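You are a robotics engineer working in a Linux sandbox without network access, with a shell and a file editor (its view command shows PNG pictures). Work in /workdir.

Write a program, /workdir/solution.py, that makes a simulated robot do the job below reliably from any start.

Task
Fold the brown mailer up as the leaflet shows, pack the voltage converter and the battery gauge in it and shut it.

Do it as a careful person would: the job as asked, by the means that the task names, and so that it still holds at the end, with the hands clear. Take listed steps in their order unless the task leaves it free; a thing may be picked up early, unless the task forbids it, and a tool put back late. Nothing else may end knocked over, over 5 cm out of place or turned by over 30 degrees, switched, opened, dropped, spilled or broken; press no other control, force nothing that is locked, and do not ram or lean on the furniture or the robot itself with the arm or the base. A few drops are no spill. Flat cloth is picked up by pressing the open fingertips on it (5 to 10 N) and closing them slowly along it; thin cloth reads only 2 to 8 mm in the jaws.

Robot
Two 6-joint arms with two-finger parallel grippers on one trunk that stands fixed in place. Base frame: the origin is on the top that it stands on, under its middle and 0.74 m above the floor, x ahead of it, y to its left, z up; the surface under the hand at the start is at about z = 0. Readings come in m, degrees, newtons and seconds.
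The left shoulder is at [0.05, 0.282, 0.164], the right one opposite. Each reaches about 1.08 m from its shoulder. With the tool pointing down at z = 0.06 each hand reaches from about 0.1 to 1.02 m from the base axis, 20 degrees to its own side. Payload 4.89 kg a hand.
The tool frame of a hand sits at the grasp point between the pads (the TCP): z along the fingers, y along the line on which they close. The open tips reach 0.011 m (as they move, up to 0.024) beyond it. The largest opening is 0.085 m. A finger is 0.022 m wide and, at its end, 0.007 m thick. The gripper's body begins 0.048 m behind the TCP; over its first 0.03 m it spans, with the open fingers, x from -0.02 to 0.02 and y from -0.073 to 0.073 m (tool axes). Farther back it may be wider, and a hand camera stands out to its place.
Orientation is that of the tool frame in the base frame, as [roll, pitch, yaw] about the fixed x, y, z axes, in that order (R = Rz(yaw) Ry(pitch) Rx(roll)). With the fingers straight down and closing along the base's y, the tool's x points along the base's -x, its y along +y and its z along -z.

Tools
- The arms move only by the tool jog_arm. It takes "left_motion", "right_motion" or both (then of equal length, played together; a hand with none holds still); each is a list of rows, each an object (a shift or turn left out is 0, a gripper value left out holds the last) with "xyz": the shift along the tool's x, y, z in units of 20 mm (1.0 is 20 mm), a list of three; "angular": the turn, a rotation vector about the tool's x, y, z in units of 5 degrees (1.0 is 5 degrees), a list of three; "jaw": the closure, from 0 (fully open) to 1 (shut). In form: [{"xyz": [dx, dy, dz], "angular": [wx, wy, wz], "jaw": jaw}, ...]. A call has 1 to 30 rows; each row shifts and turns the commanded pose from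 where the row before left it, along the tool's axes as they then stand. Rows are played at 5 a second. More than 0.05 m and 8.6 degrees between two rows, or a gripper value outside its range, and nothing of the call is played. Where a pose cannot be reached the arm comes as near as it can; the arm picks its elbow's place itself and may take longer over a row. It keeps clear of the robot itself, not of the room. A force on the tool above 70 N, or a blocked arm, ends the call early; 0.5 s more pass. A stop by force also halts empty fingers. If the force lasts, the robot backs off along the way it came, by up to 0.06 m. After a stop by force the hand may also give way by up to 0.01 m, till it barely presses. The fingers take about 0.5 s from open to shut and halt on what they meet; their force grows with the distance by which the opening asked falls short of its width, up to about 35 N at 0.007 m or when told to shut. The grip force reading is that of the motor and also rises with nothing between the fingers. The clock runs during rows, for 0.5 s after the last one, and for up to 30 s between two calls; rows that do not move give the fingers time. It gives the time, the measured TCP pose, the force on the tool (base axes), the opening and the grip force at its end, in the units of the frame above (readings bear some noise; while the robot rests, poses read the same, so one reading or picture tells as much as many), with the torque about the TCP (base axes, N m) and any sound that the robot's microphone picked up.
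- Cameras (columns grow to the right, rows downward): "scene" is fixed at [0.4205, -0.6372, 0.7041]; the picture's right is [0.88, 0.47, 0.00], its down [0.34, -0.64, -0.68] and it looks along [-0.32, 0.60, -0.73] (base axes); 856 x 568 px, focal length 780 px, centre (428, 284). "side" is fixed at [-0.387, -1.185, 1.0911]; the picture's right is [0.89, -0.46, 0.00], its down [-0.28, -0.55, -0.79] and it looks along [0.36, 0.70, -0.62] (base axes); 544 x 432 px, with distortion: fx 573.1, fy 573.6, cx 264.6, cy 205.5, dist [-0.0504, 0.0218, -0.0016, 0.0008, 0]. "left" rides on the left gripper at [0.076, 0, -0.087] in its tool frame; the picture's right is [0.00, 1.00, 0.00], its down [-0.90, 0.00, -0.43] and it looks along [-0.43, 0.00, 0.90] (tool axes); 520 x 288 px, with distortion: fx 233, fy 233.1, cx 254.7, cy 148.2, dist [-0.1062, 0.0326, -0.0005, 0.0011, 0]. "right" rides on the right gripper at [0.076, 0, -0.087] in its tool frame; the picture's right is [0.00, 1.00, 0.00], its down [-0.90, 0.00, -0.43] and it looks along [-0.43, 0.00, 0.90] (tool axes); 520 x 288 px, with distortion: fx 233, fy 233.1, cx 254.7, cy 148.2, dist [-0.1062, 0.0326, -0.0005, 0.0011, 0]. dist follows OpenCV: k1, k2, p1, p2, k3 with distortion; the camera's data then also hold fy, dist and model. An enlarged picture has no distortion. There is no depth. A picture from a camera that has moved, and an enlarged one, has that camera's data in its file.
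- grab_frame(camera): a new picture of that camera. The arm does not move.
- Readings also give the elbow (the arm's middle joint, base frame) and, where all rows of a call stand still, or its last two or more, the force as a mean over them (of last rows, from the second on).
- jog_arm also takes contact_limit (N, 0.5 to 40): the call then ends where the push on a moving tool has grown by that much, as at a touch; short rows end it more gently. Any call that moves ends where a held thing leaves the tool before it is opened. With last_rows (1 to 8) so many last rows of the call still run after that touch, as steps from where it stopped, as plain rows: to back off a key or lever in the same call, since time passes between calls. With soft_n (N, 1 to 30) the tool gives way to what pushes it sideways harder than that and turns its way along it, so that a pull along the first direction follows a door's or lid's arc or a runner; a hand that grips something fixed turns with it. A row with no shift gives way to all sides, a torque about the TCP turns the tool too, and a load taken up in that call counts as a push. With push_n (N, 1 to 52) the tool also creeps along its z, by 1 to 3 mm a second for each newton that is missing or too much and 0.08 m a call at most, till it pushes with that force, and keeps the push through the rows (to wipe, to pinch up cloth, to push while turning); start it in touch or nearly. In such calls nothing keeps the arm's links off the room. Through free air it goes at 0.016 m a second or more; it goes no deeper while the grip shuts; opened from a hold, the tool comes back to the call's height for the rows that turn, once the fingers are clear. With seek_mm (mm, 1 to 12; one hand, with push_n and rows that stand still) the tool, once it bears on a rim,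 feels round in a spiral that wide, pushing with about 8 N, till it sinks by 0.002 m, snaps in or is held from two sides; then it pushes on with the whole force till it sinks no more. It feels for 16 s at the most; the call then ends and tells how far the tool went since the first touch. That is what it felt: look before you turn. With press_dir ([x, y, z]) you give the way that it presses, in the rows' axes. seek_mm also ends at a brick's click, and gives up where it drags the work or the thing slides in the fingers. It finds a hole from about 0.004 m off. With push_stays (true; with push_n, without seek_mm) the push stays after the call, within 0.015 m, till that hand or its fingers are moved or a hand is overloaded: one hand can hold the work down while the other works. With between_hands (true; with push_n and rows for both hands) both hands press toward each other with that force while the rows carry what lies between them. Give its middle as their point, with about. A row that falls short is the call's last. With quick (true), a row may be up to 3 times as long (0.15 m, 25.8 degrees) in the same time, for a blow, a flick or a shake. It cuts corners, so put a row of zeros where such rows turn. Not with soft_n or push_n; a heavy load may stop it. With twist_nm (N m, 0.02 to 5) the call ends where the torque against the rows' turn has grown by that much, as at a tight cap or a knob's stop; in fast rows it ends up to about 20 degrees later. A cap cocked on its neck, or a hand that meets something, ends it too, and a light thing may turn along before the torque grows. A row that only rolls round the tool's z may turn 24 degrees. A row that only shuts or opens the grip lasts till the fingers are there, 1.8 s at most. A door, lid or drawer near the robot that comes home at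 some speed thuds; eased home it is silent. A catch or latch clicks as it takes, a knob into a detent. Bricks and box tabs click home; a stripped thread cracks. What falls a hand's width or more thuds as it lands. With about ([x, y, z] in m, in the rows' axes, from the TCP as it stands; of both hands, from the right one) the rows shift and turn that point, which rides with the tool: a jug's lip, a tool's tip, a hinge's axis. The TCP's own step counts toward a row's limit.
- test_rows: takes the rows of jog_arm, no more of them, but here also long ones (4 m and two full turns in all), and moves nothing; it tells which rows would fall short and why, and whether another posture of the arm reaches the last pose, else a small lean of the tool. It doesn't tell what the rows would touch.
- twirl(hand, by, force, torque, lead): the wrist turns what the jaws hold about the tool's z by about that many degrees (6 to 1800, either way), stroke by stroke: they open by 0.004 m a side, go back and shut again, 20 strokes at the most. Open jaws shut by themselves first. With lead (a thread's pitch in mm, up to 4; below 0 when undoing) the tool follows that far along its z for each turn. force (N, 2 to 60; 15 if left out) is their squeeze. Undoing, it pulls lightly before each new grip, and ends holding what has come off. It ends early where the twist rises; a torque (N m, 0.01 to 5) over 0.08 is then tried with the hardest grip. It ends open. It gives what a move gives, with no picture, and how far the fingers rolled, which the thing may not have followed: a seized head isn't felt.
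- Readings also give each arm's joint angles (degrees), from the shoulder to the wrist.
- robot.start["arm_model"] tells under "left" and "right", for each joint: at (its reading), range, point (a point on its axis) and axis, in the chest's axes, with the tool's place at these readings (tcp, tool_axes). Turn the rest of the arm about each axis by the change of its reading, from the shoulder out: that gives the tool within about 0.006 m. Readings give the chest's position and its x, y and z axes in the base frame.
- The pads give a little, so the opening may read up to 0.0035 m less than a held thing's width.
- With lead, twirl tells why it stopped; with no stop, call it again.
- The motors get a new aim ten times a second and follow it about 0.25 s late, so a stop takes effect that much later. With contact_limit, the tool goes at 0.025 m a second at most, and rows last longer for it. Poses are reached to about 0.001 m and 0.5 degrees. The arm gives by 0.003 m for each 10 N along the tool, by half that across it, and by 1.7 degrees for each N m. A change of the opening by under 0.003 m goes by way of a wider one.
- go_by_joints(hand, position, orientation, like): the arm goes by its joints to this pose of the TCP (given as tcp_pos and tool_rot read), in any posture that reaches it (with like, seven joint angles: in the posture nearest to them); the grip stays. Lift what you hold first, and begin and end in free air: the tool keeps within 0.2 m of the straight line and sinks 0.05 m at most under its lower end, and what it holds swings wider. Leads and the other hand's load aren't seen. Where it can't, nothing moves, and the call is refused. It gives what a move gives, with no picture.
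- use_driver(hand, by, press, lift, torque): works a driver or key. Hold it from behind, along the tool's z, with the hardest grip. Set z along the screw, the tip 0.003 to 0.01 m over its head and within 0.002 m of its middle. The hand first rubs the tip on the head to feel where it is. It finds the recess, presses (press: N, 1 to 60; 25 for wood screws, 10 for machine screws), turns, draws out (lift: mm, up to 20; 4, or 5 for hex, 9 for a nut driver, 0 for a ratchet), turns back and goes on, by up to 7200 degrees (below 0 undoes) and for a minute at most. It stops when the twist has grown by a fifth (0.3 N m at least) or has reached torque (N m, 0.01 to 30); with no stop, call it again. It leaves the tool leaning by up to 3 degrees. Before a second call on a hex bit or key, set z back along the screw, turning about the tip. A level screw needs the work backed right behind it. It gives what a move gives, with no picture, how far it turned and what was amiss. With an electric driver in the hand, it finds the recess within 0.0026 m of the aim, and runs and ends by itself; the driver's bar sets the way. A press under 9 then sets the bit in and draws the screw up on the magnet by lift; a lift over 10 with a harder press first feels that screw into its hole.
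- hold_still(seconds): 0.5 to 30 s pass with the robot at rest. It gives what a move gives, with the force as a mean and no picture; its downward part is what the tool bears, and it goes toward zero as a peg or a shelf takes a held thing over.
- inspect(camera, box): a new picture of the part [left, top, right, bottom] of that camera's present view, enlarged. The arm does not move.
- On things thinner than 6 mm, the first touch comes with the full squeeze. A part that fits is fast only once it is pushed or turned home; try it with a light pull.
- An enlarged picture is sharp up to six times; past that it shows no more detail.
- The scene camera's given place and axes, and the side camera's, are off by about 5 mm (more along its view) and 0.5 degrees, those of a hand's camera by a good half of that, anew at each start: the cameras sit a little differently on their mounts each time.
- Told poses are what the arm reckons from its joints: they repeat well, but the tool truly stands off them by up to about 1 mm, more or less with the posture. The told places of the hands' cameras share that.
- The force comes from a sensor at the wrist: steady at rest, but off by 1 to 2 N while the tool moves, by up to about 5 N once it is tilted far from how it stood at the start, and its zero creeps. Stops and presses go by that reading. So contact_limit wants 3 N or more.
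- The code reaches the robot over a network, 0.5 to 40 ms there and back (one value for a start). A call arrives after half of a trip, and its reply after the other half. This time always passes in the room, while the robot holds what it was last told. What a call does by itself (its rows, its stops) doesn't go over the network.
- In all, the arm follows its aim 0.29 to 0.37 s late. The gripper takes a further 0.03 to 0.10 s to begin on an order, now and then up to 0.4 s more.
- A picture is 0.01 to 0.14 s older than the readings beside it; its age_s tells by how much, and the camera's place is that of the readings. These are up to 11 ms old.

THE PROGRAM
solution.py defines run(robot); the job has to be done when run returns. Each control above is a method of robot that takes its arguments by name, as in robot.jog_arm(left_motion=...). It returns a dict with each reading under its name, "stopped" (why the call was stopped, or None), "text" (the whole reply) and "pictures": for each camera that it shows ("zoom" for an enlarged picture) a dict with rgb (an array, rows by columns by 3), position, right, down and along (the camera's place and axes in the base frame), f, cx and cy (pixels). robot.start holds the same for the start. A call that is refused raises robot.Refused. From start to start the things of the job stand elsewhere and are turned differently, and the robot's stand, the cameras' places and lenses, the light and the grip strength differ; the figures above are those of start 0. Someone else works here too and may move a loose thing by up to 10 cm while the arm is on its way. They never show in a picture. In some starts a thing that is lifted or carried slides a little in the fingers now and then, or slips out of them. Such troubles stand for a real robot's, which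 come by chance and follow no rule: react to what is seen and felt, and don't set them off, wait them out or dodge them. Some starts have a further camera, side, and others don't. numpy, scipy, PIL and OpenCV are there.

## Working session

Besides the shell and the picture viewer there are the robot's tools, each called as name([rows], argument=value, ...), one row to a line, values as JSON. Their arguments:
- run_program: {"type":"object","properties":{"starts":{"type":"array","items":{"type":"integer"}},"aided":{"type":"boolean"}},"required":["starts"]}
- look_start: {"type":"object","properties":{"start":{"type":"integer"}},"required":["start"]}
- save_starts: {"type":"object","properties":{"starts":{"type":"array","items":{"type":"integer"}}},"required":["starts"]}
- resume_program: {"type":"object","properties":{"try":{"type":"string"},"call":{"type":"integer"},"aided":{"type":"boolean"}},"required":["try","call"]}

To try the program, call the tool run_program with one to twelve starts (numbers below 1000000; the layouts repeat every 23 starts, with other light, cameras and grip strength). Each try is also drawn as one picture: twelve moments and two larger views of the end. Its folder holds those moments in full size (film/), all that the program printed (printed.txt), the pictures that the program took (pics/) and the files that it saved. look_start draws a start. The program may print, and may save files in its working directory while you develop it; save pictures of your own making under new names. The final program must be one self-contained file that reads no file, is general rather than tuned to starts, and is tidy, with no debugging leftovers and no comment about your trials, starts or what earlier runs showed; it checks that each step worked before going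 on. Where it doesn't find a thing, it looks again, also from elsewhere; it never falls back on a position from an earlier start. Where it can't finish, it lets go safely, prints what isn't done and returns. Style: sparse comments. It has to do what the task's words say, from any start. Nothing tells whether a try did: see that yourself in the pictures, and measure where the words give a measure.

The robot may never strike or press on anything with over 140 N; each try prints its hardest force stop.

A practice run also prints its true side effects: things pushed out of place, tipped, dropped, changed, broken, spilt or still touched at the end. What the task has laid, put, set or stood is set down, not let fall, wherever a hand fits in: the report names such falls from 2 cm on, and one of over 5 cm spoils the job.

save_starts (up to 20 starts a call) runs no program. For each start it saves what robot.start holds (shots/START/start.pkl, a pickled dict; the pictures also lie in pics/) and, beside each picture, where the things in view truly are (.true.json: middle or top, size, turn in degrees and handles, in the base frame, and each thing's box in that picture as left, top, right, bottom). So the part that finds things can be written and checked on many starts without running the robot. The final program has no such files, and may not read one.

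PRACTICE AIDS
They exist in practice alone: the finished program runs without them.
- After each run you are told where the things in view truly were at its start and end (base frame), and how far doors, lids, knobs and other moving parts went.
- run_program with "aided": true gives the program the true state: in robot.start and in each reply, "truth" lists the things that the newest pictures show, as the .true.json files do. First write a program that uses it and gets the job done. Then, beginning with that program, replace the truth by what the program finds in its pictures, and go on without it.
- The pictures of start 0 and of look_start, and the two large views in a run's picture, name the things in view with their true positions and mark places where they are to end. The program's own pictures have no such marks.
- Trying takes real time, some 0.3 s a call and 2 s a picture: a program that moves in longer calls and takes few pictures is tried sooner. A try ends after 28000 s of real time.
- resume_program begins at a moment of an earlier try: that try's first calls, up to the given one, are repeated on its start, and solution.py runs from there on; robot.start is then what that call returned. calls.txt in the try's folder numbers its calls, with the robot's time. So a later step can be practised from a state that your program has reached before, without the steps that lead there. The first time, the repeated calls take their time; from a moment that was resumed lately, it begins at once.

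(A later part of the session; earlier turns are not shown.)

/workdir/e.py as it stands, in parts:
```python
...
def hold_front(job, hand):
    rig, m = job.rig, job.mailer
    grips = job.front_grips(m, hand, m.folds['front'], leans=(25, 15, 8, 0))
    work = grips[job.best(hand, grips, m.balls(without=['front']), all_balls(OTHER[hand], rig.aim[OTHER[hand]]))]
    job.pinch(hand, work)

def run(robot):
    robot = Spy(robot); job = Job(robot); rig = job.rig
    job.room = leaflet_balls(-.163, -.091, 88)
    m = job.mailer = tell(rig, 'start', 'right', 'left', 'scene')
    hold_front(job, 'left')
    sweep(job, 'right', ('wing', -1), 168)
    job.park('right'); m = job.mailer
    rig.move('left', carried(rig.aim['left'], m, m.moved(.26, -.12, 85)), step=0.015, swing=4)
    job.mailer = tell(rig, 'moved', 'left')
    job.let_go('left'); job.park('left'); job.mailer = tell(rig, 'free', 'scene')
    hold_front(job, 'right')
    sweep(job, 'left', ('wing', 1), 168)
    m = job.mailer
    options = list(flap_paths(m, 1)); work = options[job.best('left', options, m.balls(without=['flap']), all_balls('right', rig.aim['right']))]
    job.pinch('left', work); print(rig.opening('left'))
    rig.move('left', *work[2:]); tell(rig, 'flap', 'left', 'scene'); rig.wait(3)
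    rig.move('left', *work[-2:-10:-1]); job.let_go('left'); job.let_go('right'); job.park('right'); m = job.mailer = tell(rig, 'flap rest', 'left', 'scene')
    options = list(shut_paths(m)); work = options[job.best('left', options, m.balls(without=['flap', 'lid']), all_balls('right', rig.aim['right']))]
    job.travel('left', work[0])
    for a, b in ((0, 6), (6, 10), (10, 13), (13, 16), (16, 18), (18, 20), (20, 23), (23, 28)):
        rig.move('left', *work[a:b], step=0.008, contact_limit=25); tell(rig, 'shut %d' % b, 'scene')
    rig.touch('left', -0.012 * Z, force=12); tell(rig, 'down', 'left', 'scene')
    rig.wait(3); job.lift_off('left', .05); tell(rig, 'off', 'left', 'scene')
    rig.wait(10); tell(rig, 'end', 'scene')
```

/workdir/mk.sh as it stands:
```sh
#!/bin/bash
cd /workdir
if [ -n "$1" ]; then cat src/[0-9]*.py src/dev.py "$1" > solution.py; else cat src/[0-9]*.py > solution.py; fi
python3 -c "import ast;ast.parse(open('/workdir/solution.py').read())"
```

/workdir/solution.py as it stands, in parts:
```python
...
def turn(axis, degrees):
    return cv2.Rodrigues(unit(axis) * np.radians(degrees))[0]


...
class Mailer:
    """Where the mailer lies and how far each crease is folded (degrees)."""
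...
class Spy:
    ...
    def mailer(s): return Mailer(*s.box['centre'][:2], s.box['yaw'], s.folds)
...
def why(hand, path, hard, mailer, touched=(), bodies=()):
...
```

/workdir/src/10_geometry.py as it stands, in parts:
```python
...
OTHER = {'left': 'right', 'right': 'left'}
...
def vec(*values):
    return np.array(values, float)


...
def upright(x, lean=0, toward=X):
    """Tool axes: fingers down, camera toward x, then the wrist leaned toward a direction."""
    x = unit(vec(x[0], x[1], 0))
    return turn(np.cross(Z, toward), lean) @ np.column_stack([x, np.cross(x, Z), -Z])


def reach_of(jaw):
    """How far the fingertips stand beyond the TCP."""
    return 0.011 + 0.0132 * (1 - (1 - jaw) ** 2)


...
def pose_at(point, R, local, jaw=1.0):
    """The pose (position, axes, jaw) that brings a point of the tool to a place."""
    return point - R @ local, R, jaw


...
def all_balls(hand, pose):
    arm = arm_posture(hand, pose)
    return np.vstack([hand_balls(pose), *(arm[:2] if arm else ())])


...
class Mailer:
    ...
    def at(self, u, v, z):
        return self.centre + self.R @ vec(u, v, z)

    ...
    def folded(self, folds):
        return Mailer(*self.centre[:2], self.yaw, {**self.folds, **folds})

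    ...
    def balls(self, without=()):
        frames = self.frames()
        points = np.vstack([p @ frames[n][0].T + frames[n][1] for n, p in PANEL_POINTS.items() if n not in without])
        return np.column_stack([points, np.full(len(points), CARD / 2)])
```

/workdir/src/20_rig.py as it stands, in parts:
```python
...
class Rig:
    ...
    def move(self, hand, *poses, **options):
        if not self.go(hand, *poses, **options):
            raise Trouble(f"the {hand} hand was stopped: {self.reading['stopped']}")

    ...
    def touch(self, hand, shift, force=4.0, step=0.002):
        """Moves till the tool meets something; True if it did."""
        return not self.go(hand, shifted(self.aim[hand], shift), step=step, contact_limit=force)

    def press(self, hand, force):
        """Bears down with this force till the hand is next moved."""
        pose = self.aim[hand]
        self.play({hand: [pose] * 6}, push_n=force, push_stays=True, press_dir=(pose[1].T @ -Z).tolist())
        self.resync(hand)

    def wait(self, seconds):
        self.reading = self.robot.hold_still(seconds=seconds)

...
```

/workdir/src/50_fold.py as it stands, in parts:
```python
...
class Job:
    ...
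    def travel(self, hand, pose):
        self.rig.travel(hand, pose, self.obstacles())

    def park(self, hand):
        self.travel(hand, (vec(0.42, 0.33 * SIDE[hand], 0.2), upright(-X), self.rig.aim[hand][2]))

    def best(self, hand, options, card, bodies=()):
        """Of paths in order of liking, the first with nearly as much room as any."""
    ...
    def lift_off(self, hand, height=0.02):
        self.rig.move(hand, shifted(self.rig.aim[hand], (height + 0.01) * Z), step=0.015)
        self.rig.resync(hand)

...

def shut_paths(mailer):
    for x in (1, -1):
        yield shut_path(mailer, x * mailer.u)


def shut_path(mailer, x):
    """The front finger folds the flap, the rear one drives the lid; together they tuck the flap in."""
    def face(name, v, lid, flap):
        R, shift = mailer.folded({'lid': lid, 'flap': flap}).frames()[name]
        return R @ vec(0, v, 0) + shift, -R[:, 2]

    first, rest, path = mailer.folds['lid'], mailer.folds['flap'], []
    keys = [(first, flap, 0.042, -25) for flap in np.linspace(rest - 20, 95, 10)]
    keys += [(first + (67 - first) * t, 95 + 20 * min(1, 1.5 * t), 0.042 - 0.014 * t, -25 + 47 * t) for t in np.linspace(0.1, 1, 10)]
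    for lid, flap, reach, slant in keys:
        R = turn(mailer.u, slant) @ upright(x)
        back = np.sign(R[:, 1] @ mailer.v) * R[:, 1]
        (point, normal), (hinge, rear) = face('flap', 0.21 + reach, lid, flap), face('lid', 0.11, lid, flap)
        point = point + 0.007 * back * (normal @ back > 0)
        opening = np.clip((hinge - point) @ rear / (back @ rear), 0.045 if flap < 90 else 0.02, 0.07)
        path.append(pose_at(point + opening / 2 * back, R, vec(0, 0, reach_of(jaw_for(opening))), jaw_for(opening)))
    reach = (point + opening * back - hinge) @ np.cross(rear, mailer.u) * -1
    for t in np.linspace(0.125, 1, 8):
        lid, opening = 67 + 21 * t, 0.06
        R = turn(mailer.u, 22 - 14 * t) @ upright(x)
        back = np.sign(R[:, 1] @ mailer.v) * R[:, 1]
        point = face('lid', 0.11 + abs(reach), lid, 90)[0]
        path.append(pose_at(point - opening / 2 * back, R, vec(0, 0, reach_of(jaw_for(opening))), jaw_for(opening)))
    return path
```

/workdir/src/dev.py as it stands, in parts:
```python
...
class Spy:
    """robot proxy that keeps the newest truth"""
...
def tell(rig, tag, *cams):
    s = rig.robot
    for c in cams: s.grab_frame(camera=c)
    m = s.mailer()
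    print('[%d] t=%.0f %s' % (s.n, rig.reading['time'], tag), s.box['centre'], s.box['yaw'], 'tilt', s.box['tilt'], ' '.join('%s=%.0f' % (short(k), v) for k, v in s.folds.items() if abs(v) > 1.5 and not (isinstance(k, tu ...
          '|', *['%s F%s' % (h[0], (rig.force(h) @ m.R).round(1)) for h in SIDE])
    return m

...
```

```bash
cd /workdir; python3 - <<'E'
s=open('src/50_fold.py').read()
s=s.replace("keys += [(first + (67 - first) * t, 95 + 20 * min(1, 1.5 * t), 0.042 - 0.014 * t, -25 + 47 * t) for t in np.linspace(0.1, 1, 10)]",
"keys += [(first + (78 - first) * t, 95 + 14 * min(1, 1.5 * t), 0.042 - 0.025 * t, -25 + 50 * t) for t in np.linspace(0.1, 1, 10)]")
s=s.replace("lid, opening = 67 + 21 * t, 0.06","lid, opening = 78 + 10 * t, 0.06").replace("22 - 14 * t","25 - 17 * t")
open('src/50_fold.py','w').write(s)
s=open('e.py').read()
a=s.index("    hold_front(job, 'left')"); b=s.index("    options = list(shut_paths(m))")
open('old/e_wings.py','w').write(s)
s=s[:a]+s[b:]
open('e.py','w').write(s)
E
./mk.sh e.py; sed -n 265p runs/037_start1/calls.txt
```

```text
265 464.1 s grab_frame
```

resume_program(try="037_start1", call=265, aided=true)

```text
start 1: the program crashed; ended at 482 s after 15 calls; force stops 0; side effects: post mailer lid is still touched; post mailer flap is still touched; picture: runs/038_start1/film.png
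truly, at the start (base frame, m): brown mailer middle [0.217, -0.124, 0.002], turned 110.0 degrees; voltage converter middle [0.095, 0.209, 0.012], turned -68.0 degrees; brown mailer inside top [0.214, -0.125, 0.003], turned 110.0 degrees; battery gauge middle [0.33, 0.281, 0.009], turned 140.0 degrees; brown mailer left front ear middle [0.328, -0.198, 0.002], turned to -0.0 degrees (shut 90.0, open 0.0); brown mailer front wall middle [0.293, -0.097, 0.002], turned to 0.0 degrees (shut 90.0, open 0.0); brown mailer left inner wall middle [0.279, -0.296, 0.002], turned to -0.0 degrees (shut 90.0, open 0.0); brown mailer left wall top middle [0.268, -0.266, 0.002], turned to -0.0 degrees (shut 90.0, open 0.0)
truly, at the end (base frame, m): brown mailer middle [0.252, -0.121, 0.003], turned 85.0 degrees; voltage converter middle [0.095, 0.209, 0.012], turned -68.0 degrees; brown mailer inside top [0.248, -0.12, 0.005], turned 85.0 degrees; battery gauge middle [0.33, 0.281, 0.009], turned 140.0 degrees; brown mailer tuck flap middle [0.302, -0.125, 0.085], turned to 95.5 degrees (shut 90.0, open 0.0); brown mailer lid middle [0.248, -0.12, 0.087], turned to 59.4 degrees (shut 90.0, open 0.0); brown mailer front wall middle [0.307, -0.125, 0.03], turned to 84.5 degrees (shut 90.0, open 0.0); brown mailer left lid wing middle [0.252, -0.197, 0.068], turned to 92.8 degrees (shut 90.0, open 0.0); brown mailer right lid wing middle [0.265, -0.046, 0.068], turned to 93.3 degrees (shut 90.0, open 0.0); brown mailer left wall top middle [0.247, -0.206, 0.062], turned to 93.8 degrees (shut 90.0, open 0.0); brown mailer right wall top middle [0.262, -0.036, 0.062], turned to 92.8 degrees (shut 90.0, open 0.0); brown mailer left front ear middle [0.277, -0.208, 0.032], turned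 to 89.4 degrees (shut 90.0, open 0.0); brown mailer right front ear middle [0.292, -0.039, 0.032], turned to 89.4 degrees (shut 90.0, open 0.0); brown mailer left inner wall middle [0.246, -0.202, 0.033], turned to 85.5 degrees (shut 90.0, open 0.0); brown mailer back wall middle [0.203, -0.116, 0.034], turned to 91.3 degrees (shut 90.0, open 0.0); brown mailer right inner wall middle [0.26, -0.04, 0.033], turned to 86.5 degrees (shut 90.0, open 0.0)
truly, parts that move: brown mailer left front ear turns from 90 (shut) to 0 (open) degrees: -0 at the start, -0 to 89.4 on the way, 89.4 at the end; brown mailer front wall turns from 90 (shut) to 0 (open) degrees: 0 at the start, 0 to 89.1 on the way, 84.5 at the end; brown mailer left inner wall turns from 90 (shut) to 0 (open) degrees: -0 at the start, -0 to 85.5 on the way, 85.5 at the end; brown mailer left wall top turns from 90 (shut) to 0 (open) degrees: -0 at the start, -0 to 94.9 on the way, 93.8 at the end; brown mailer right wall top turns from 90 (shut) to 0 (open) degrees: 94.2 at the start, 92.8 to 94.2 on the way, 92.8 at the end; brown mailer right lid wing turns from 90 (shut) to 0 (open) degrees: 0.3 at the start, 0.2 to 162.1 on the way, 93.3 at the end; brown mailer right inner wall turns from 90 (shut) to 0 (open) degrees: 85.1 at the start, 85.1 to 86.5 on the way, 86.5 at the end; brown mailer right outer wall turns from 90 (shut) to 0 (open) degrees: 89.5 at the start, 89.5 to 89.5 on the way, 89.5 at the end
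[3] t=464 start [0.26, -0.121, 0.002] 85.0 tilt 0 flap=39 w+=93 w-=93 back=87 front=89 | l F[1.3 1.4 2.3] r F[ 1.5 -0.1 -1.7]
   room left 0.0169
[6] t=470 shut 6 [0.26, -0.121, 0.002] 85.0 tilt 0 flap=51 w+=93 lid=5 w-=93 back=87 front=89 | l F[1.2 0.3 1.8] r F[ 1.  -0.3 -1.8]
[8] t=473 shut 10 [0.261, -0.121, 0.002] 85.0 tilt 0 flap=85 w+=93 lid=7 w-=93 back=89 front=89 | l F[ 1.7 -0.7  4.4] r F[ 1.1 -0.3 -1.6]
[10] t=476 shut 13 [0.261, -0.121, 0.002] 85.0 tilt 0 flap=102 w+=93 lid=21 w-=93 back=91 front=89 | l F[-0.3 -0.9  4.8] r F[ 1.7 -0.3 -1.4]
[12] t=479 shut 16 [0.255, -0.12, 0.002] 85.0 tilt 0 flap=106 w+=93 lid=42 w-=93 back=91 front=89 | l F[-0.4 -0.2  4.2] r F[ 1.4 -0.7 -1. ]
[14] t=481 shut 18 [0.252, -0.12, 0.002] 85.0 tilt 0 flap=100 w+=93 lid=58 w-=93 back=91 front=89 | l F[0.3 1.5 5.1] r F[ 1.9 -0.7 -1.1]
   [15] stopped: stopped in row 4 (left hand): the force on the tool changed by as much
Traceback (most recent call last):
  File "solution.py", line 691, in run
    rig.move('left', *work[a:b], step=0.008, contact_limit=25); tell(rig, 'shut %d' % b, 'scene')
    ~~~~~~~~^^^^^^^^^^^^^^^^^^^^^^^^^^^^^^^^^^^^^^^^^^^^^^^^^^
  File "solution.py", line 329, in move
    raise Trouble(f"the {hand} hand was stopped: {self.reading['stopped']}")
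<run_path>.Trouble: the left hand was stopped: stopped in row 4 (left hand): the force on the tool changed by as much as was asked; the commanded pose now lies on the row's line, as far along as the tool got
```

```bash
cd /workdir; python3 - <<'E'
s=open('src/50_fold.py').read()
s=s.replace("keys += [(first + (78 - first) * t, 95 + 14 * min(1, 1.5 * t), 0.042 - 0.025 * t, -25 + 50 * t) for t in np.linspace(0.1, 1, 10)]",
"keys += [(lid, np.interp(lid, (0, 35), (95, 120)), np.interp(lid, (0, 62, 78), (0.042, 0.036, 0.018)), np.interp(lid, (0, 78), (-25, 32)))\n             for lid in np.linspace(first, 78, 11)[1:]]")
s=s.replace("25 - 17 * t","32 - 24 * t")
open('src/50_fold.py','w').write(s)
E
./mk.sh e.py
```

```text
(no output)
```

resume_program(try="037_start1", call=265, aided=true)

```text
start 1: the program ran to its end; ended at 506 s after 30 calls; force stops 0; side effects: post mailer lid is still touched; post mailer flap is still touched; picture: runs/039_start1/film.png
truly, at the start (base frame, m): brown mailer middle [0.217, -0.124, 0.002], turned 110.0 degrees; voltage converter middle [0.095, 0.209, 0.012], turned -68.0 degrees; brown mailer inside top [0.214, -0.125, 0.003], turned 110.0 degrees; battery gauge middle [0.33, 0.281, 0.009], turned 140.0 degrees; brown mailer left front ear middle [0.328, -0.198, 0.002], turned to -0.0 degrees (shut 90.0, open 0.0); brown mailer front wall middle [0.293, -0.097, 0.002], turned to 0.0 degrees (shut 90.0, open 0.0); brown mailer left inner wall middle [0.279, -0.296, 0.002], turned to -0.0 degrees (shut 90.0, open 0.0); brown mailer left wall top middle [0.268, -0.266, 0.002], turned to -0.0 degrees (shut 90.0, open 0.0)
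truly, at the end (base frame, m): brown mailer middle [0.314, -0.126, 0.004], turned 85.0 degrees; voltage converter middle [0.095, 0.209, 0.012], turned -68.0 degrees; brown mailer inside top [0.31, -0.126, 0.005], turned 85.0 degrees; battery gauge middle [0.33, 0.281, 0.009], turned 140.0 degrees; brown mailer tuck flap middle [0.319, -0.127, 0.144], turned to 93.8 degrees (shut 90.0, open 0.0); brown mailer lid middle [0.278, -0.123, 0.108], turned to 21.4 degrees (shut 90.0, open 0.0); brown mailer right lid wing middle [0.305, -0.049, 0.1], turned to 93.3 degrees (shut 90.0, open 0.0); brown mailer left lid wing middle [0.291, -0.2, 0.1], turned to 92.8 degrees (shut 90.0, open 0.0); brown mailer front wall middle [0.365, -0.131, 0.036], turned to 88.5 degrees (shut 90.0, open 0.0); brown mailer left wall top middle [0.304, -0.211, 0.063], turned to 93.8 degrees (shut 90.0, open 0.0); brown mailer right wall top middle [0.319, -0.041, 0.063], turned to 92.7 degrees (shut 90.0, open 0.0); brown mailer back wall middle [0.262, -0.121, 0.031], turned to 91.3 degrees (shut 90.0, open 0.0); brown mailer right inner wall middle [0.32, -0.045, 0.034], turned to 86.6 degrees (shut 90.0, open 0.0); brown mailer left inner wall middle [0.305, -0.207, 0.034], turned to 85.5 degrees (shut 90.0, open 0.0); brown mailer left outer wall middle [0.305, -0.214, 0.034], turned to 89.5 degrees (shut 90.0, open 0.0); brown mailer right outer wall middle [0.321, -0.038, 0.034], turned to 89.5 degrees (shut 90.0, open 0.0)
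truly, parts that move: brown mailer left front ear turns from 90 (shut) to 0 (open) degrees: -0 at the start, -0 to 89.4 on the way, 89.4 at the end; brown mailer front wall turns from 90 (shut) to 0 (open) degrees: 0 at the start, 0 to 88.6 on the way, 88.5 at the end; brown mailer left inner wall turns from 90 (shut) to 0 (open) degrees: -0 at the start, -0 to 85.5 on the way, 85.5 at the end; brown mailer left wall top turns from 90 (shut) to 0 (open) degrees: -0 at the start, -0 to 94.2 on the way, 93.8 at the end; brown mailer tuck flap turns from 90 (shut) to 0 (open) degrees: 38.8 at the start, 38.8 to 167.4 on the way, 93.8 at the end; brown mailer right lid wing turns from 90 (shut) to 0 (open) degrees: 93.4 at the start, 93.3 to 93.4 on the way, 93.3 at the end; brown mailer lid turns from 90 (shut) to 0 (open) degrees: 1.1 at the start, 1.1 to 53.5 on the way, 21.4 at the end; brown mailer right wall top turns from 90 (shut) to 0 (open) degrees: 93.1 at the start, 92.7 to 93.1 on the way, 92.7 at the end
[3] t=464 start [0.26, -0.121, 0.002] 85.0 tilt 0 flap=39 w+=93 w-=93 back=87 front=89 | l F[1.3 1.4 2.3] r F[ 1.5 -0.1 -1.7]
   room left 0.0169
   travel left err [ 0.3  1.5 -0.6] [0.4 1.5 0. ]
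[6] t=470 shut 6 [0.26, -0.121, 0.002] 85.0 tilt 0 flap=51 w+=93 lid=5 w-=93 back=87 front=89 | l F[2.  0.5 1.1] r F[ 0.8 -0.  -1.6]
[8] t=473 shut 10 [0.268, -0.122, 0.002] 85.0 tilt 1 flap=88 w+=93 lid=5 w-=93 back=88 front=89 | l F[ 0.8 -0.8  4.4] r F[ 1.1 -0.2 -1.4]
[10] t=476 shut 13 [0.268, -0.122, 0.002] 85.0 tilt 0 flap=122 w+=93 lid=10 w-=93 back=91 front=89 | l F[ 0.6 -0.   2.6] r F[ 1.5 -0.3 -1. ]
[12] t=479 shut 16 [0.274, -0.123, 0.002] 85.0 tilt 0 flap=133 w+=93 lid=24 w-=93 back=91 front=89 | l F[2.4 1.3 6.1] r F[ 1.6 -0.8 -1. ]
[14] t=480 shut 18 [0.274, -0.123, 0.002] 85.0 tilt 0 flap=135 w+=93 lid=41 w-=93 back=91 front=89 | l F[1.5 1.6 8.3] r F[ 1.9 -0.6 -0.7]
[16] t=482 shut 20 [0.295, -0.125, 0.002] 85.0 tilt 0 flap=167 w+=93 lid=54 w-=93 back=91 front=89 | l F[-0.9  4.8 17.6] r F[ 1.2 -0.5 -0.5]
[18] t=484 shut 23 [0.296, -0.125, 0.002] 85.0 tilt 0 flap=104 w+=93 lid=46 w-=93 back=91 front=89 | l F[ 2.7  7.4 24. ] r F[ 1.7 -0.1 -1. ]
[20] t=487 shut 28 [0.296, -0.125, 0.002] 85.0 tilt 0 flap=91 w+=93 lid=40 w-=93 back=91 front=89 | l F[ 5.8  6.1 37.2] r F[ 1.9  0.3 -0.6]
[23] t=489 down [0.296, -0.125, 0.002] 85.0 tilt 0 flap=87 w+=93 lid=45 w-=93 back=91 front=89 | l F[ 6.3 -1.7 45.9] r F[ 1.8 -0.1 -0.5]
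   [25] stopped: stopped in row 5 (left hand): the held thing left the tool; the comman
[28] t=495 off [0.314, -0.126, 0.004] 85.0 tilt 3 flap=94 w+=93 lid=21 w-=93 back=91 front=89 | l F[ 0.4 -0.1  0.3] r F[ 1.4 -0.4 -1.1]
[30] t=506 end [0.314, -0.126, 0.004] 85.0 tilt 3 flap=94 w+=93 lid=21 w-=93 back=91 front=88 | l F[ 0.4 -0.4  0.1] r F[ 1.3 -0.6 -0.9]
```

```bash
cd /workdir; python3 - <<'E'
s=open('src/50_fold.py').read()
s=s.replace("mailer.folded({'lid': lid, 'flap': flap})","mailer.folded({'back': 91, 'lid': lid, 'flap': flap})")
s=s.replace("np.interp(lid, (0, 35), (95, 120)), np.interp(lid, (0, 62, 78), (0.042, 0.036, 0.018)), np.interp(lid, (0, 78), (-25, 32)))\n             for lid in np.linspace(first, 78, 11)[1:]]",
 "np.interp(lid, (0, 35), (95, 118)), np.interp(lid, (0, 60, 74), (0.042, 0.034, 0.02)), np.interp(lid, (0, 74), (-25, 30)))\n             for lid in np.linspace(first, 74, 11)[1:]]")
s=s.replace("78 + 10 * t","74 + 12 * t").replace("32 - 24 * t","30 - 22 * t")
open('src/50_fold.py','w').write(s)
s=open('e.py').read()
s=s.replace("def run(robot):","""def hold_top(job, hand, end):
    rig, m = job.rig, job.mailer
    options = [[pose_at(m.at(end * 0.0895, 0, z), upright(x, lean, end * m.u), vec(0, 0, reach_of(1))) for z in (0.09, 0.069)] for lean in (25, 15) for x in (-m.v, m.v)]
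    k = job.best(hand, options, m.balls(), all_balls(OTHER[hand], rig.aim[OTHER[hand]])); path = options[k]; print(k)
    job.travel(hand, path[0]); rig.move(hand, path[1]); print(rig.touch(hand, -0.014 * Z)); rig.press(hand, 25)
    job.mailer = tell(rig, 'held', hand)

def run(robot):""")
s=s.replace("    options = list(shut_paths(m))","    hold_top(job, 'right', -1); m = job.mailer\n    options = list(shut_paths(m))")
open('e.py','w').write(s)
E
./mk.sh e.py
```

```text
(no output)
```

resume_program(try="037_start1", call=265, aided=true)

```text
start 1: the program crashed; ended at 464 s after 3 calls; force stops 0; side effects: none; picture: runs/040_start1/film.png
truly, at the start (base frame, m): brown mailer middle [0.217, -0.124, 0.002], turned 110.0 degrees; voltage converter middle [0.095, 0.209, 0.012], turned -68.0 degrees; brown mailer inside top [0.214, -0.125, 0.003], turned 110.0 degrees; battery gauge middle [0.33, 0.281, 0.009], turned 140.0 degrees; brown mailer left front ear middle [0.328, -0.198, 0.002], turned to -0.0 degrees (shut 90.0, open 0.0); brown mailer front wall middle [0.293, -0.097, 0.002], turned to 0.0 degrees (shut 90.0, open 0.0); brown mailer left inner wall middle [0.279, -0.296, 0.002], turned to -0.0 degrees (shut 90.0, open 0.0); brown mailer left wall top middle [0.268, -0.266, 0.002], turned to -0.0 degrees (shut 90.0, open 0.0)
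truly, at the end (base frame, m): brown mailer middle [0.26, -0.121, 0.002], turned 85.0 degrees; voltage converter middle [0.095, 0.209, 0.012], turned -68.0 degrees; brown mailer inside top [0.256, -0.12, 0.003], turned 85.0 degrees; battery gauge middle [0.33, 0.281, 0.009], turned 140.0 degrees; brown mailer tuck flap middle [0.218, -0.117, 0.181], turned to 38.8 degrees (shut 90.0, open 0.0); brown mailer right lid wing middle [0.232, -0.042, 0.111], turned to 93.4 degrees (shut 90.0, open 0.0); brown mailer lid middle [0.204, -0.116, 0.11], turned to 1.1 degrees (shut 90.0, open 0.0); brown mailer right wall top middle [0.267, -0.036, 0.06], turned to 93.1 degrees (shut 90.0, open 0.0); brown mailer left lid wing middle [0.219, -0.193, 0.111], turned to 92.9 degrees (shut 90.0, open 0.0); brown mailer right inner wall middle [0.267, -0.04, 0.032], turned to 86.2 degrees (shut 90.0, open 0.0); brown mailer right outer wall middle [0.268, -0.032, 0.031], turned to 89.5 degrees (shut 90.0, open 0.0); brown mailer back wall middle [0.207, -0.116, 0.031], turned to 87.0 degrees (shut 90.0, open 0.0); brown mailer front wall middle [0.312, -0.125, 0.031], turned to 88.6 degrees (shut 90.0, open 0.0); brown mailer left wall top middle [0.253, -0.206, 0.06], turned to 94.2 degrees (shut 90.0, open 0.0); brown mailer left inner wall middle [0.254, -0.202, 0.031], turned to 85.1 degrees (shut 90.0, open 0.0); brown mailer left front ear middle [0.283, -0.208, 0.03], turned to 89.4 degrees (shut 90.0, open 0.0)
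truly, parts that move: brown mailer left front ear turns from 90 (shut) to 0 (open) degrees: -0 at the start, -0 to 89.4 on the way, 89.4 at the end; brown mailer front wall turns from 90 (shut) to 0 (open) degrees: 0 at the start, 0 to 88.6 on the way, 88.6 at the end; brown mailer left inner wall turns from 90 (shut) to 0 (open) degrees: -0 at the start, -0 to 85.1 on the way, 85.1 at the end; brown mailer left wall top turns from 90 (shut) to 0 (open) degrees: -0 at the start, -0 to 94.2 on the way, 94.2 at the end; brown mailer tuck flap turns from 90 (shut) to 0 (open) degrees: 38.8 at the start, 38.8 to 38.8 on the way, 38.8 at the end; brown mailer right lid wing turns from 90 (shut) to 0 (open) degrees: 93.4 at the start, 93.4 to 93.4 on the way, 93.4 at the end; brown mailer lid turns from 90 (shut) to 0 (open) degrees: 1.1 at the start, 1.1 to 1.1 on the way, 1.1 at the end; brown mailer right wall top turns from 90 (shut) to 0 (open) degrees: 93.1 at the start, 93.1 to 93.1 on the way, 93.1 at the end
[3] t=464 start [0.26, -0.121, 0.002] 85.0 tilt 0 flap=39 w+=93 w-=93 back=87 front=89 | l F[1.3 1.4 2.3] r F[ 1.5 -0.1 -1.7]
   room right -0.01
Traceback (most recent call last):
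  File "solution.py", line 696, in run
    hold_top(job, 'right', -1); m = job.mailer
    ~~~~~~~~^^^^^^^^^^^^^^^^^^
  File "solution.py", line 688, in hold_top
    k = job.best(hand, options, m.balls(), all_balls(OTHER[hand], rig.aim[OTHER[hand]])); path = options[k]; print(k)
  File "solution.py", line 421, in best
    raise Trouble(f'the {hand} hand has no room to work')
<run_path>.Trouble: the right hand has no room to work
```

```bash
cd /workdir; python3 - <<'E'
s=open('e.py').read()
s=s.replace("upright(x, lean, end * m.u), vec(0, 0, reach_of(1))) for z in (0.09, 0.069)] for lean in (25, 15) for x in (-m.v, m.v)]","turn(m.u, slant) @ upright(x, lean, end * m.u), vec(0, 0, reach_of(1))) for z in (0.09, 0.072)] for lean in (25, 15) for slant in (0, 15, 25) for x in (-m.v, m.v, end * m.u)]")
s=s.replace("    hold_top(job, 'right', -1); m = job.mailer\n","    job.travel('left', (m.at(.2, -.1, .25), upright(m.u), 1)); hold_top(job, 'left', 1); m = job.mailer\n")
a=s.index("    options = list(shut_paths(m))")
s=s[:a]+s[a:].replace("'left'","'W'").replace("'right'","'left'").replace("'W'","'right'")
s=s.replace("    options = list(shut_paths(m));","    options = list(shut_paths(m, -1));")
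open('e.py','w').write(s)
s=open('src/50_fold.py').read()
s=s.replace("""def shut_paths(mailer):
    for x in (1, -1):
        yield shut_path(mailer, x * mailer.u)""","""def shut_paths(mailer, end):
    for u, x in itertools.product((0.02, 0.035), (end, -end)):
        yield shut_path(mailer, end * u, x * mailer.u)""").replace("def shut_path(mailer, x):","def shut_path(mailer, u, x):").replace("return R @ vec(0, v, 0) + shift, -R[:, 2]","return R @ vec(u, v, 0) + shift, -R[:, 2]")
open('src/50_fold.py','w').write(s)
E
./mk.sh e.py; python3 - <<'E'
exec(open('/workdir/solution.py').read())
F={'front':89,'back':88,'lid':0,'flap':39}
for s in(1,-1): F.update({(n,s):90 for n in('outer','top','inner','front ear','back ear','wing')})
m=Mailer(.26,-.12,85,F);N=np.zeros((0,4))
for hand,end in (('left',1),('right',-1)):
  options = [[pose_at(m.at(end * 0.0895, 0, z),turn(m.u, slant) @ upright(x, lean, end * m.u), vec(0, 0, reach_of(1))) for z in (0.09, 0.072)] for lean in (25, 15) for slant in (0, 15, 25) for x in (-m.v, m.v, end * m.u)]
  for g in options:
    w=why(hand,g,N,m)[0]
    if w[0]>0: print(hand,w,[why(OTHER[hand],p,N,m,['flap','lid'],all_balls(hand,g[1]))[0] for p in shut_paths(m,-end)])
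E
```

```text
left (12, 1, 'w+/7') [(20, 19, 'front/7'), (2, 14, 'other'), (19, 19, 'front/7'), (15, 14, 'other')]
left (10, 1, 'w+/6') [(20, 19, 'front/7'), (-1, 17, 'other'), (19, 19, 'front/7'), (8, 17, 'other')]
left (10, 1, 'w+/7') [(20, 19, 'front/7'), (-1, 17, 'other'), (19, 19, 'front/7'), (8, 17, 'other')]
left (13, 0, 'w+/7') [(20, 19, 'front/7'), (-4, 16, 'other'), (19, 19, 'front/7'), (10, 16, 'other')]
left (13, 1, 'w+/6') [(20, 19, 'front/7'), (-12, 27, 'other'), (19, 19, 'front/7'), (-1, 27, 'other')]
left (13, 1, 'w+/7') [(20, 19, 'front/7'), (-12, 27, 'other'), (19, 19, 'front/7'), (-1, 27, 'other')]
left (15, 0, 'w+/7') [(20, 19, 'front/7'), (-6, 17, 'other'), (19, 19, 'front/7'), (9, 17, 'other')]
left (7, 0, 'w+/7') [(20, 19, 'front/7'), (-20, 14, 'other'), (19, 19, 'front/7'), (-7, 14, 'other')]
left (5, 1, 'w+/6') [(20, 19, 'front/7'), (-11, 16, 'other'), (19, 19, 'front/7'), (-1, 27, 'other')]
left (5, 1, 'w+/7') [(20, 19, 'front/7'), (-11, 16, 'other'), (19, 19, 'front/7'), (-1, 27, 'other')]
left (8, 0, 'w+/7') [(20, 19, 'front/7'), (-24, 16, 'other'), (19, 19, 'front/7'), (-10, 16, 'other')]
left (10, 0, 'w+/6') [(15, 27, 'other'), (-17, 27, 'other'), (19, 19, 'front/7'), (-11, 27, 'other')]
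left (10, 0, 'w+/7') [(15, 27, 'other'), (-17, 27, 'other'), (19, 19, 'front/7'), (-11, 27, 'other')]
left (10, 1, 'w+/7') [(20, 19, 'front/7'), (-27, 17, 'other'), (19, 19, 'front/7'), (-13, 17, 'other')]
right (10, 0, 'w-/6') [(19, 19, 'front/6'), (-1, 17, 'other'), (19, 19, 'front/6'), (8, 17, 'other')]
right (13, 0, 'w-/6') [(19, 19, 'front/6'), (-4, 16, 'other'), (19, 19, 'front/6'), (10, 16, 'other')]
right (13, 1, 'w-/6') [(19, 19, 'front/6'), (-12, 27, 'other'), (19, 19, 'front/6'), (-1, 27, 'other')]
right (15, 0, 'w-/6') [(19, 19, 'front/6'), (-6, 17, 'other'), (19, 19, 'front/6'), (9, 17, 'other')]
right (5, 1, 'w-/6') [(19, 19, 'front/6'), (-11, 16, 'other'), (19, 19, 'front/6'), (-1, 27, 'other')]
right (8, 0, 'w-/6') [(19, 19, 'front/6'), (-24, 16, 'other'), (19, 19, 'front/6'), (-10, 16, 'other')]
right (10, 1, 'w-/6') [(15, 27, 'other'), (-17, 27, 'other'), (19, 19, 'front/6'), (-11, 27, 'other')]
right (10, 0, 'w-/6') [(19, 19, 'front/6'), (-27, 17, 'other'), (19, 19, 'front/6'), (-13, 17, 'other')]
```

resume_program(try="037_start1", call=265, aided=true)

```text
start 1: the program ran to its end; ended at 519 s after 36 calls; force stops 0; side effects: post mailer right side is still touched; post mailer right roll is still touched; picture: runs/041_start1/film.png
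truly, at the start (base frame, m): brown mailer middle [0.217, -0.124, 0.002], turned 110.0 degrees; voltage converter middle [0.095, 0.209, 0.012], turned -68.0 degrees; brown mailer inside top [0.214, -0.125, 0.003], turned 110.0 degrees; battery gauge middle [0.33, 0.281, 0.009], turned 140.0 degrees; brown mailer left front ear middle [0.328, -0.198, 0.002], turned to -0.0 degrees (shut 90.0, open 0.0); brown mailer front wall middle [0.293, -0.097, 0.002], turned to 0.0 degrees (shut 90.0, open 0.0); brown mailer left inner wall middle [0.279, -0.296, 0.002], turned to -0.0 degrees (shut 90.0, open 0.0); brown mailer left wall top middle [0.268, -0.266, 0.002], turned to -0.0 degrees (shut 90.0, open 0.0)
truly, at the end (base frame, m): brown mailer middle [0.272, -0.125, 0.002], turned 91.0 degrees; voltage converter middle [0.095, 0.209, 0.012], turned -68.0 degrees; battery gauge middle [0.33, 0.281, 0.009], turned 140.0 degrees; brown mailer right wall top middle [0.27, -0.041, 0.06], turned to 93.1 degrees (shut 90.0, open 0.0); brown mailer right lid wing middle [0.27, -0.05, 0.038], turned to 93.3 degrees (shut 90.0, open 0.0); brown mailer right outer wall middle [0.27, -0.037, 0.031], turned to 90.1 degrees (shut 90.0, open 0.0); brown mailer right inner wall middle [0.27, -0.044, 0.031], turned to 86.2 degrees (shut 90.0, open 0.0); brown mailer right front ear middle [0.302, -0.04, 0.032], turned to 89.6 degrees (shut 90.0, open 0.0); brown mailer lid middle [0.272, -0.125, 0.06], turned to 89.4 degrees (shut 90.0, open 0.0); brown mailer tuck flap middle [0.321, -0.124, 0.034], turned to 89.8 degrees (shut 90.0, open 0.0); brown mailer left wall top middle [0.274, -0.21, 0.061], turned to 93.8 degrees (shut 90.0, open 0.0); brown mailer front wall middle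 [0.326, -0.124, 0.031], turned to 84.6 degrees (shut 90.0, open 0.0); brown mailer left lid wing middle [0.273, -0.201, 0.039], turned to 92.8 degrees (shut 90.0, open 0.0); brown mailer left front ear middle [0.306, -0.21, 0.032], turned to 89.4 degrees (shut 90.0, open 0.0); brown mailer left inner wall middle [0.274, -0.207, 0.032], turned to 85.5 degrees (shut 90.0, open 0.0); brown mailer back wall middle [0.221, -0.127, 0.031], turned to 91.3 degrees (shut 90.0, open 0.0)
truly, parts that move: brown mailer left front ear turns from 90 (shut) to 0 (open) degrees: -0 at the start, -0 to 89.4 on the way, 89.4 at the end; brown mailer front wall turns from 90 (shut) to 0 (open) degrees: 0 at the start, 0 to 88.6 on the way, 84.6 at the end; brown mailer left inner wall turns from 90 (shut) to 0 (open) degrees: -0 at the start, -0 to 85.5 on the way, 85.5 at the end; brown mailer left wall top turns from 90 (shut) to 0 (open) degrees: -0 at the start, -0 to 94.2 on the way, 93.8 at the end; brown mailer tuck flap turns from 90 (shut) to 0 (open) degrees: 38.8 at the start, 38.8 to 136.7 on the way, 89.8 at the end; brown mailer right lid wing turns from 90 (shut) to 0 (open) degrees: 93.4 at the start, 93.3 to 93.4 on the way, 93.3 at the end; brown mailer lid turns from 90 (shut) to 0 (open) degrees: 1.1 at the start, 1.1 to 91.4 on the way, 89.4 at the end; brown mailer right wall top turns from 90 (shut) to 0 (open) degrees: 93.1 at the start, 93.1 to 93.1 on the way, 93.1 at the end
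[3] t=464 start [0.26, -0.121, 0.002] 85.0 tilt 0 flap=39 w+=93 w-=93 back=87 front=89 | l F[1.3 1.4 2.3] r F[ 1.5 -0.1 -1.7]
   room left 0.01
2
   [7] stopped: stopped in row 7 (left hand): the force on the tool changed by as much
True
[9] t=476 held [0.26, -0.121, 0.002] 85.0 tilt 0 flap=39 w+=93 w-=93 back=87 front=89 | l F[ 5.7  4.9 24.2] r F[ 1.3 -0.1 -1.2]
   room right 0.0054
[12] t=484 shut 6 [0.261, -0.121, 0.002] 85.0 tilt 0 flap=61 w+=93 lid=6 w-=93 back=87 front=89 | l F[ 4.7  3.6 23.7] r F[ 0.2 -1.4  1.3]
[14] t=486 shut 10 [0.261, -0.121, 0.002] 85.0 tilt 0 flap=89 w+=93 lid=8 w-=93 back=89 front=89 | l F[ 4.5  3.6 23.5] r F[ 0.4 -2.3  2.6]
[16] t=489 shut 13 [0.261, -0.121, 0.002] 85.0 tilt 0 flap=109 w+=93 lid=22 w-=93 back=91 front=89 | l F[ 4.6  3.2 23. ] r F[ 1.  -1.2  2.4]
[18] t=491 shut 16 [0.261, -0.121, 0.002] 85.0 tilt 0 flap=117 w+=93 lid=43 w-=93 back=91 front=89 | l F[ 5.   2.7 23.8] r F[0.6 0.4 4.6]
   [19] stopped: stopped in row 4 (right hand): the held thing left the tool; the comma
[21] t=494 shut 18 [0.261, -0.121, 0.002] 85.0 tilt 0 flap=115 w+=93 lid=57 w-=93 back=91 front=89 | l F[ 4.8  2.4 23.4] r F[4.  1.  3.7]
[23] t=496 shut 20 [0.27, -0.124, 0.002] 90.0 tilt 0 flap=137 w+=93 lid=70 w-=93 back=91 front=89 | l F[ 3.8 -0.2 25.2] r F[2.3 5.3 3.3]
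[25] t=499 shut 23 [0.272, -0.125, 0.002] 91.0 tilt 0 flap=98 w+=93 lid=76 w-=93 back=91 front=85 | l F[ 2.9 -0.4 23.8] r F[2.8 4.2 4.9]
[27] t=501 shut 28 [0.272, -0.125, 0.002] 91.0 tilt 0 flap=93 w+=93 lid=85 w-=93 back=91 front=85 | l F[ 3.2 -0.5 24.1] r F[1.8 1.  0.9]
   [28] stopped: stopped in row 6 (right hand): the force on the tool changed by as muc
[30] t=503 down [0.272, -0.125, 0.002] 91.0 tilt 0 flap=88 w+=93 lid=91 w-=93 back=91 front=85 | l F[ 3.  -0.1 23.9] r F[1.5 1.4 3.3]
[34] t=508 off [0.272, -0.125, 0.002] 91.0 tilt 0 flap=90 w+=93 lid=90 w-=93 back=91 front=85 | l F[ 3.9 -0.5 23.8] r F[ 1.5  0.6 -0.8]
[36] t=519 end [0.272, -0.125, 0.002] 91.0 tilt 0 flap=90 w+=93 lid=89 w-=93 back=91 front=85 | l F[ 3.6 -0.2 23.9] r F[ 1.4  0.6 -1.5]
```

```bash
cd /workdir; cp e.py old/e_shut.py
cat > e.py <<'E'
def run(robot):
    robot = Spy(robot); job = Job(robot); rig = job.rig
    m = job.mailer = tell(rig, 'start', 'right', 'left', 'scene')
    job.lift_off('left', .05); job.park('left'); job.park('right')
    for k in range(4):
        rig.wait(30); tell(rig, 'wait', 'scene'); print(robot.folds['lid'], robot.folds['flap'], robot.folds['front'])
    job.travel('right', (m.at(0, -.02, .2), upright(-X), 0)); tell(rig, 'look', 'right')
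    print(robot.truth)
E
./mk.sh e.py; tail -1 runs/041_start1/calls.txt
```

```text
301 518.7 s grab_frame
```

resume_program(try="041_start1", call=301, aided=true)

```text
start 1: the program ran to its end; ended at 654 s after 16 calls; force stops 0; side effects: none; picture: runs/042_start1/film.png
truly, at the start (base frame, m): brown mailer middle [0.217, -0.124, 0.002], turned 110.0 degrees; voltage converter middle [0.095, 0.209, 0.012], turned -68.0 degrees; brown mailer inside top [0.214, -0.125, 0.003], turned 110.0 degrees; battery gauge middle [0.33, 0.281, 0.009], turned 140.0 degrees; brown mailer left front ear middle [0.328, -0.198, 0.002], turned to -0.0 degrees (shut 90.0, open 0.0); brown mailer front wall middle [0.293, -0.097, 0.002], turned to 0.0 degrees (shut 90.0, open 0.0); brown mailer left inner wall middle [0.279, -0.296, 0.002], turned to -0.0 degrees (shut 90.0, open 0.0); brown mailer left wall top middle [0.268, -0.266, 0.002], turned to -0.0 degrees (shut 90.0, open 0.0)
truly, at the end (base frame, m): brown mailer middle [0.272, -0.126, 0.002], turned 91.0 degrees; voltage converter middle [0.095, 0.209, 0.012], turned -68.0 degrees; battery gauge middle [0.33, 0.281, 0.009], turned 140.0 degrees; brown mailer lid middle [0.272, -0.126, 0.06], turned to 89.4 degrees (shut 90.0, open 0.0); brown mailer right wall top middle [0.27, -0.04, 0.06], turned to 93.1 degrees (shut 90.0, open 0.0); brown mailer left wall top middle [0.274, -0.211, 0.06], turned to 93.8 degrees (shut 90.0, open 0.0); brown mailer tuck flap middle [0.321, -0.124, 0.033], turned to 89.8 degrees (shut 90.0, open 0.0); brown mailer front wall middle [0.326, -0.124, 0.031], turned to 84.6 degrees (shut 90.0, open 0.0); brown mailer right lid wing middle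 [0.27, -0.05, 0.039], turned to 93.3 degrees (shut 90.0, open 0.0); brown mailer left lid wing middle [0.273, -0.202, 0.039], turned to 92.8 degrees (shut 90.0, open 0.0); brown mailer back wall middle [0.221, -0.127, 0.031], turned to 91.3 degrees (shut 90.0, open 0.0); brown mailer right inner wall middle [0.27, -0.044, 0.032], turned to 86.2 degrees (shut 90.0, open 0.0); brown mailer right front ear middle [0.301, -0.04, 0.032], turned to 89.4 degrees (shut 90.0, open 0.0); brown mailer left inner wall middle [0.274, -0.207, 0.031], turned to 85.5 degrees (shut 90.0, open 0.0); brown mailer right outer wall middle [0.27, -0.037, 0.031], turned to 89.5 degrees (shut 90.0, open 0.0); brown mailer left outer wall middle [0.274, -0.214, 0.031], turned to 89.5 degrees (shut 90.0, open 0.0)
truly, parts that move: brown mailer left front ear turns from 90 (shut) to 0 (open) degrees: -0 at the start, -0 to 89.4 on the way, 89.4 at the end; brown mailer front wall turns from 90 (shut) to 0 (open) degrees: 0 at the start, 0 to 88.6 on the way, 84.6 at the end; brown mailer left inner wall turns from 90 (shut) to 0 (open) degrees: -0 at the start, -0 to 85.5 on the way, 85.5 at the end; brown mailer left wall top turns from 90 (shut) to 0 (open) degrees: -0 at the start, -0 to 94.2 on the way, 93.8 at the end; brown mailer tuck flap turns from 90 (shut) to 0 (open) degrees: 38.8 at the start, 38.8 to 136.7 on the way, 89.8 at the end; brown mailer right lid wing turns from 90 (shut) to 0 (open) degrees: 93.4 at the start, 93.3 to 93.4 on the way, 93.3 at the end; brown mailer lid turns from 90 (shut) to 0 (open) degrees: 1.1 at the start, 1.1 to 91.4 on the way, 89.4 at the end; brown mailer right wall top turns from 90 (shut) to 0 (open) degrees: 93.1 at the start, 93.1 to 93.1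 on the way, 93.1 at the end
0]}, {'name': 'brown mailer right wall top', 'centre': [0.27, -0.04, 0.06], 'moves': 'turns', 'axis': [1.0, 0.02, 0.0], 'pivot': [0.27, -0.037, 0.061], 'now': 93.1, 'shut_open': [90.0, 0.0]}, {'name': 'brown mailer left wall top', 'centre': [0.274, -0.211, 0.06], 'moves': 'turns', 'axis': [-1.0, -0.02, 0.0], 'pivot': [0.274, -0.214, 0.061], 'now': 93.8, 'shut_open': [90.0, 0.0]}, {'name': 'brown mailer tuck flap', 'centre': [0.321, -0.124, 0.033], 'handles': [[0.321, -0.124, 0.015]], 'moves': 'turns', 'axis': [-0.02, 1.0, 0.0], 'pivot': [0.321, -0.124, 0.059], 'now': 89.8, 'shut_open': [90.0, 0.0]}, {'name': 'brown mailer front wall', 'centre': [0.326, -0.124, 0.031], 'moves': 'turns', 'axis': [0.02, -1.0, 0.0], 'pivot': [0.323, -0.124, 0.002], 'now': 84.6, 'shut_open': [90.0, 0.0]}, {'name': 'brown mailer right lid wing', 'centre': [0.27, -0.05, 0.039], 'handles': [[0.28, -0.051, 0.018]], 'moves': 'turns', 'axis': [-1.0, -0.02, 0.01], 'pivot': [0.268, -0.049, 0.06], 'now': 93.3, 'shut_open': [90.0, 0.0]}, {'name': 'brown mailer left lid wing', 'centre': [0.273, -0.202, 0.039], 'handles': [[0.283, -0.2, 0.018]], 'moves': 'turns', 'axis': [1.0, 0.02, -0.01], 'pivot': [0.272, -0.203, 0.06], 'now': 92.8, 'shut_open': [90.0, 0.0]}, {'name': 'brown mailer back wall', 'centre': [0.221, -0.127, 0.031], 'moves': 'turns', 'axis': [-0.02, 1.0, 0.0], 'pivot': [0.22, -0.127, 0.002], 'now': 91.3, 'shut_open': [90.0, 0.0]}, {'name': 'brown mailer right inner wall', 'centre': [0.27, -0.044, 0.032], 'handles': [[0.27, -0.045, 0.01]], 'moves': 'turns', 'axis': [1.0, 0.02, 0.0], 'pivot': [0.27, -0.044, 0.06], 'now': 86.2, 'shut_open': [90.0, 0.0]}, {'name': 'brown mailer right front ear', 'centre': [0.301, -0.04, 0.032], 'handles': [[0.284, -0.04, 0.029]], 'moves':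 'turns', 'axis': [0.09, 0.0, 1.0], 'pivot': [0.324, -0.039, 0.032], 'now': 89.4, 'shut_open': [90.0, 0.0]}, {'name': 'brown mailer left inner wall', 'centre': [0.274, -0.207, 0.031], 'handles': [[0.274, -0.207, 0.01]], 'moves': 'turns', 'axis': [-1.0, -0.02, 0.0], 'pivot': [0.274, -0.208, 0.06], 'now': 85.5, 'shut_open': [90.0, 0.0]}, {'name': 'brown mailer right outer wall', 'centre': [0.27, -0.037, 0.031], 'moves': 'turns', 'axis': [1.0, 0.02, 0.0], 'pivot': [0.27, -0.037, 0.002], 'now': 89.5, 'shut_open': [90.0, 0.0]}, {'name': 'brown mailer left outer wall', 'centre': [0.274, -0.214, 0.031], 'moves': 'turns', 'axis': [-1.0, -0.02, 0.0], 'pivot': [0.274, -0.214, 0.002], 'now': 89.5, 'shut_open': [90.0, 0.0]}]
```

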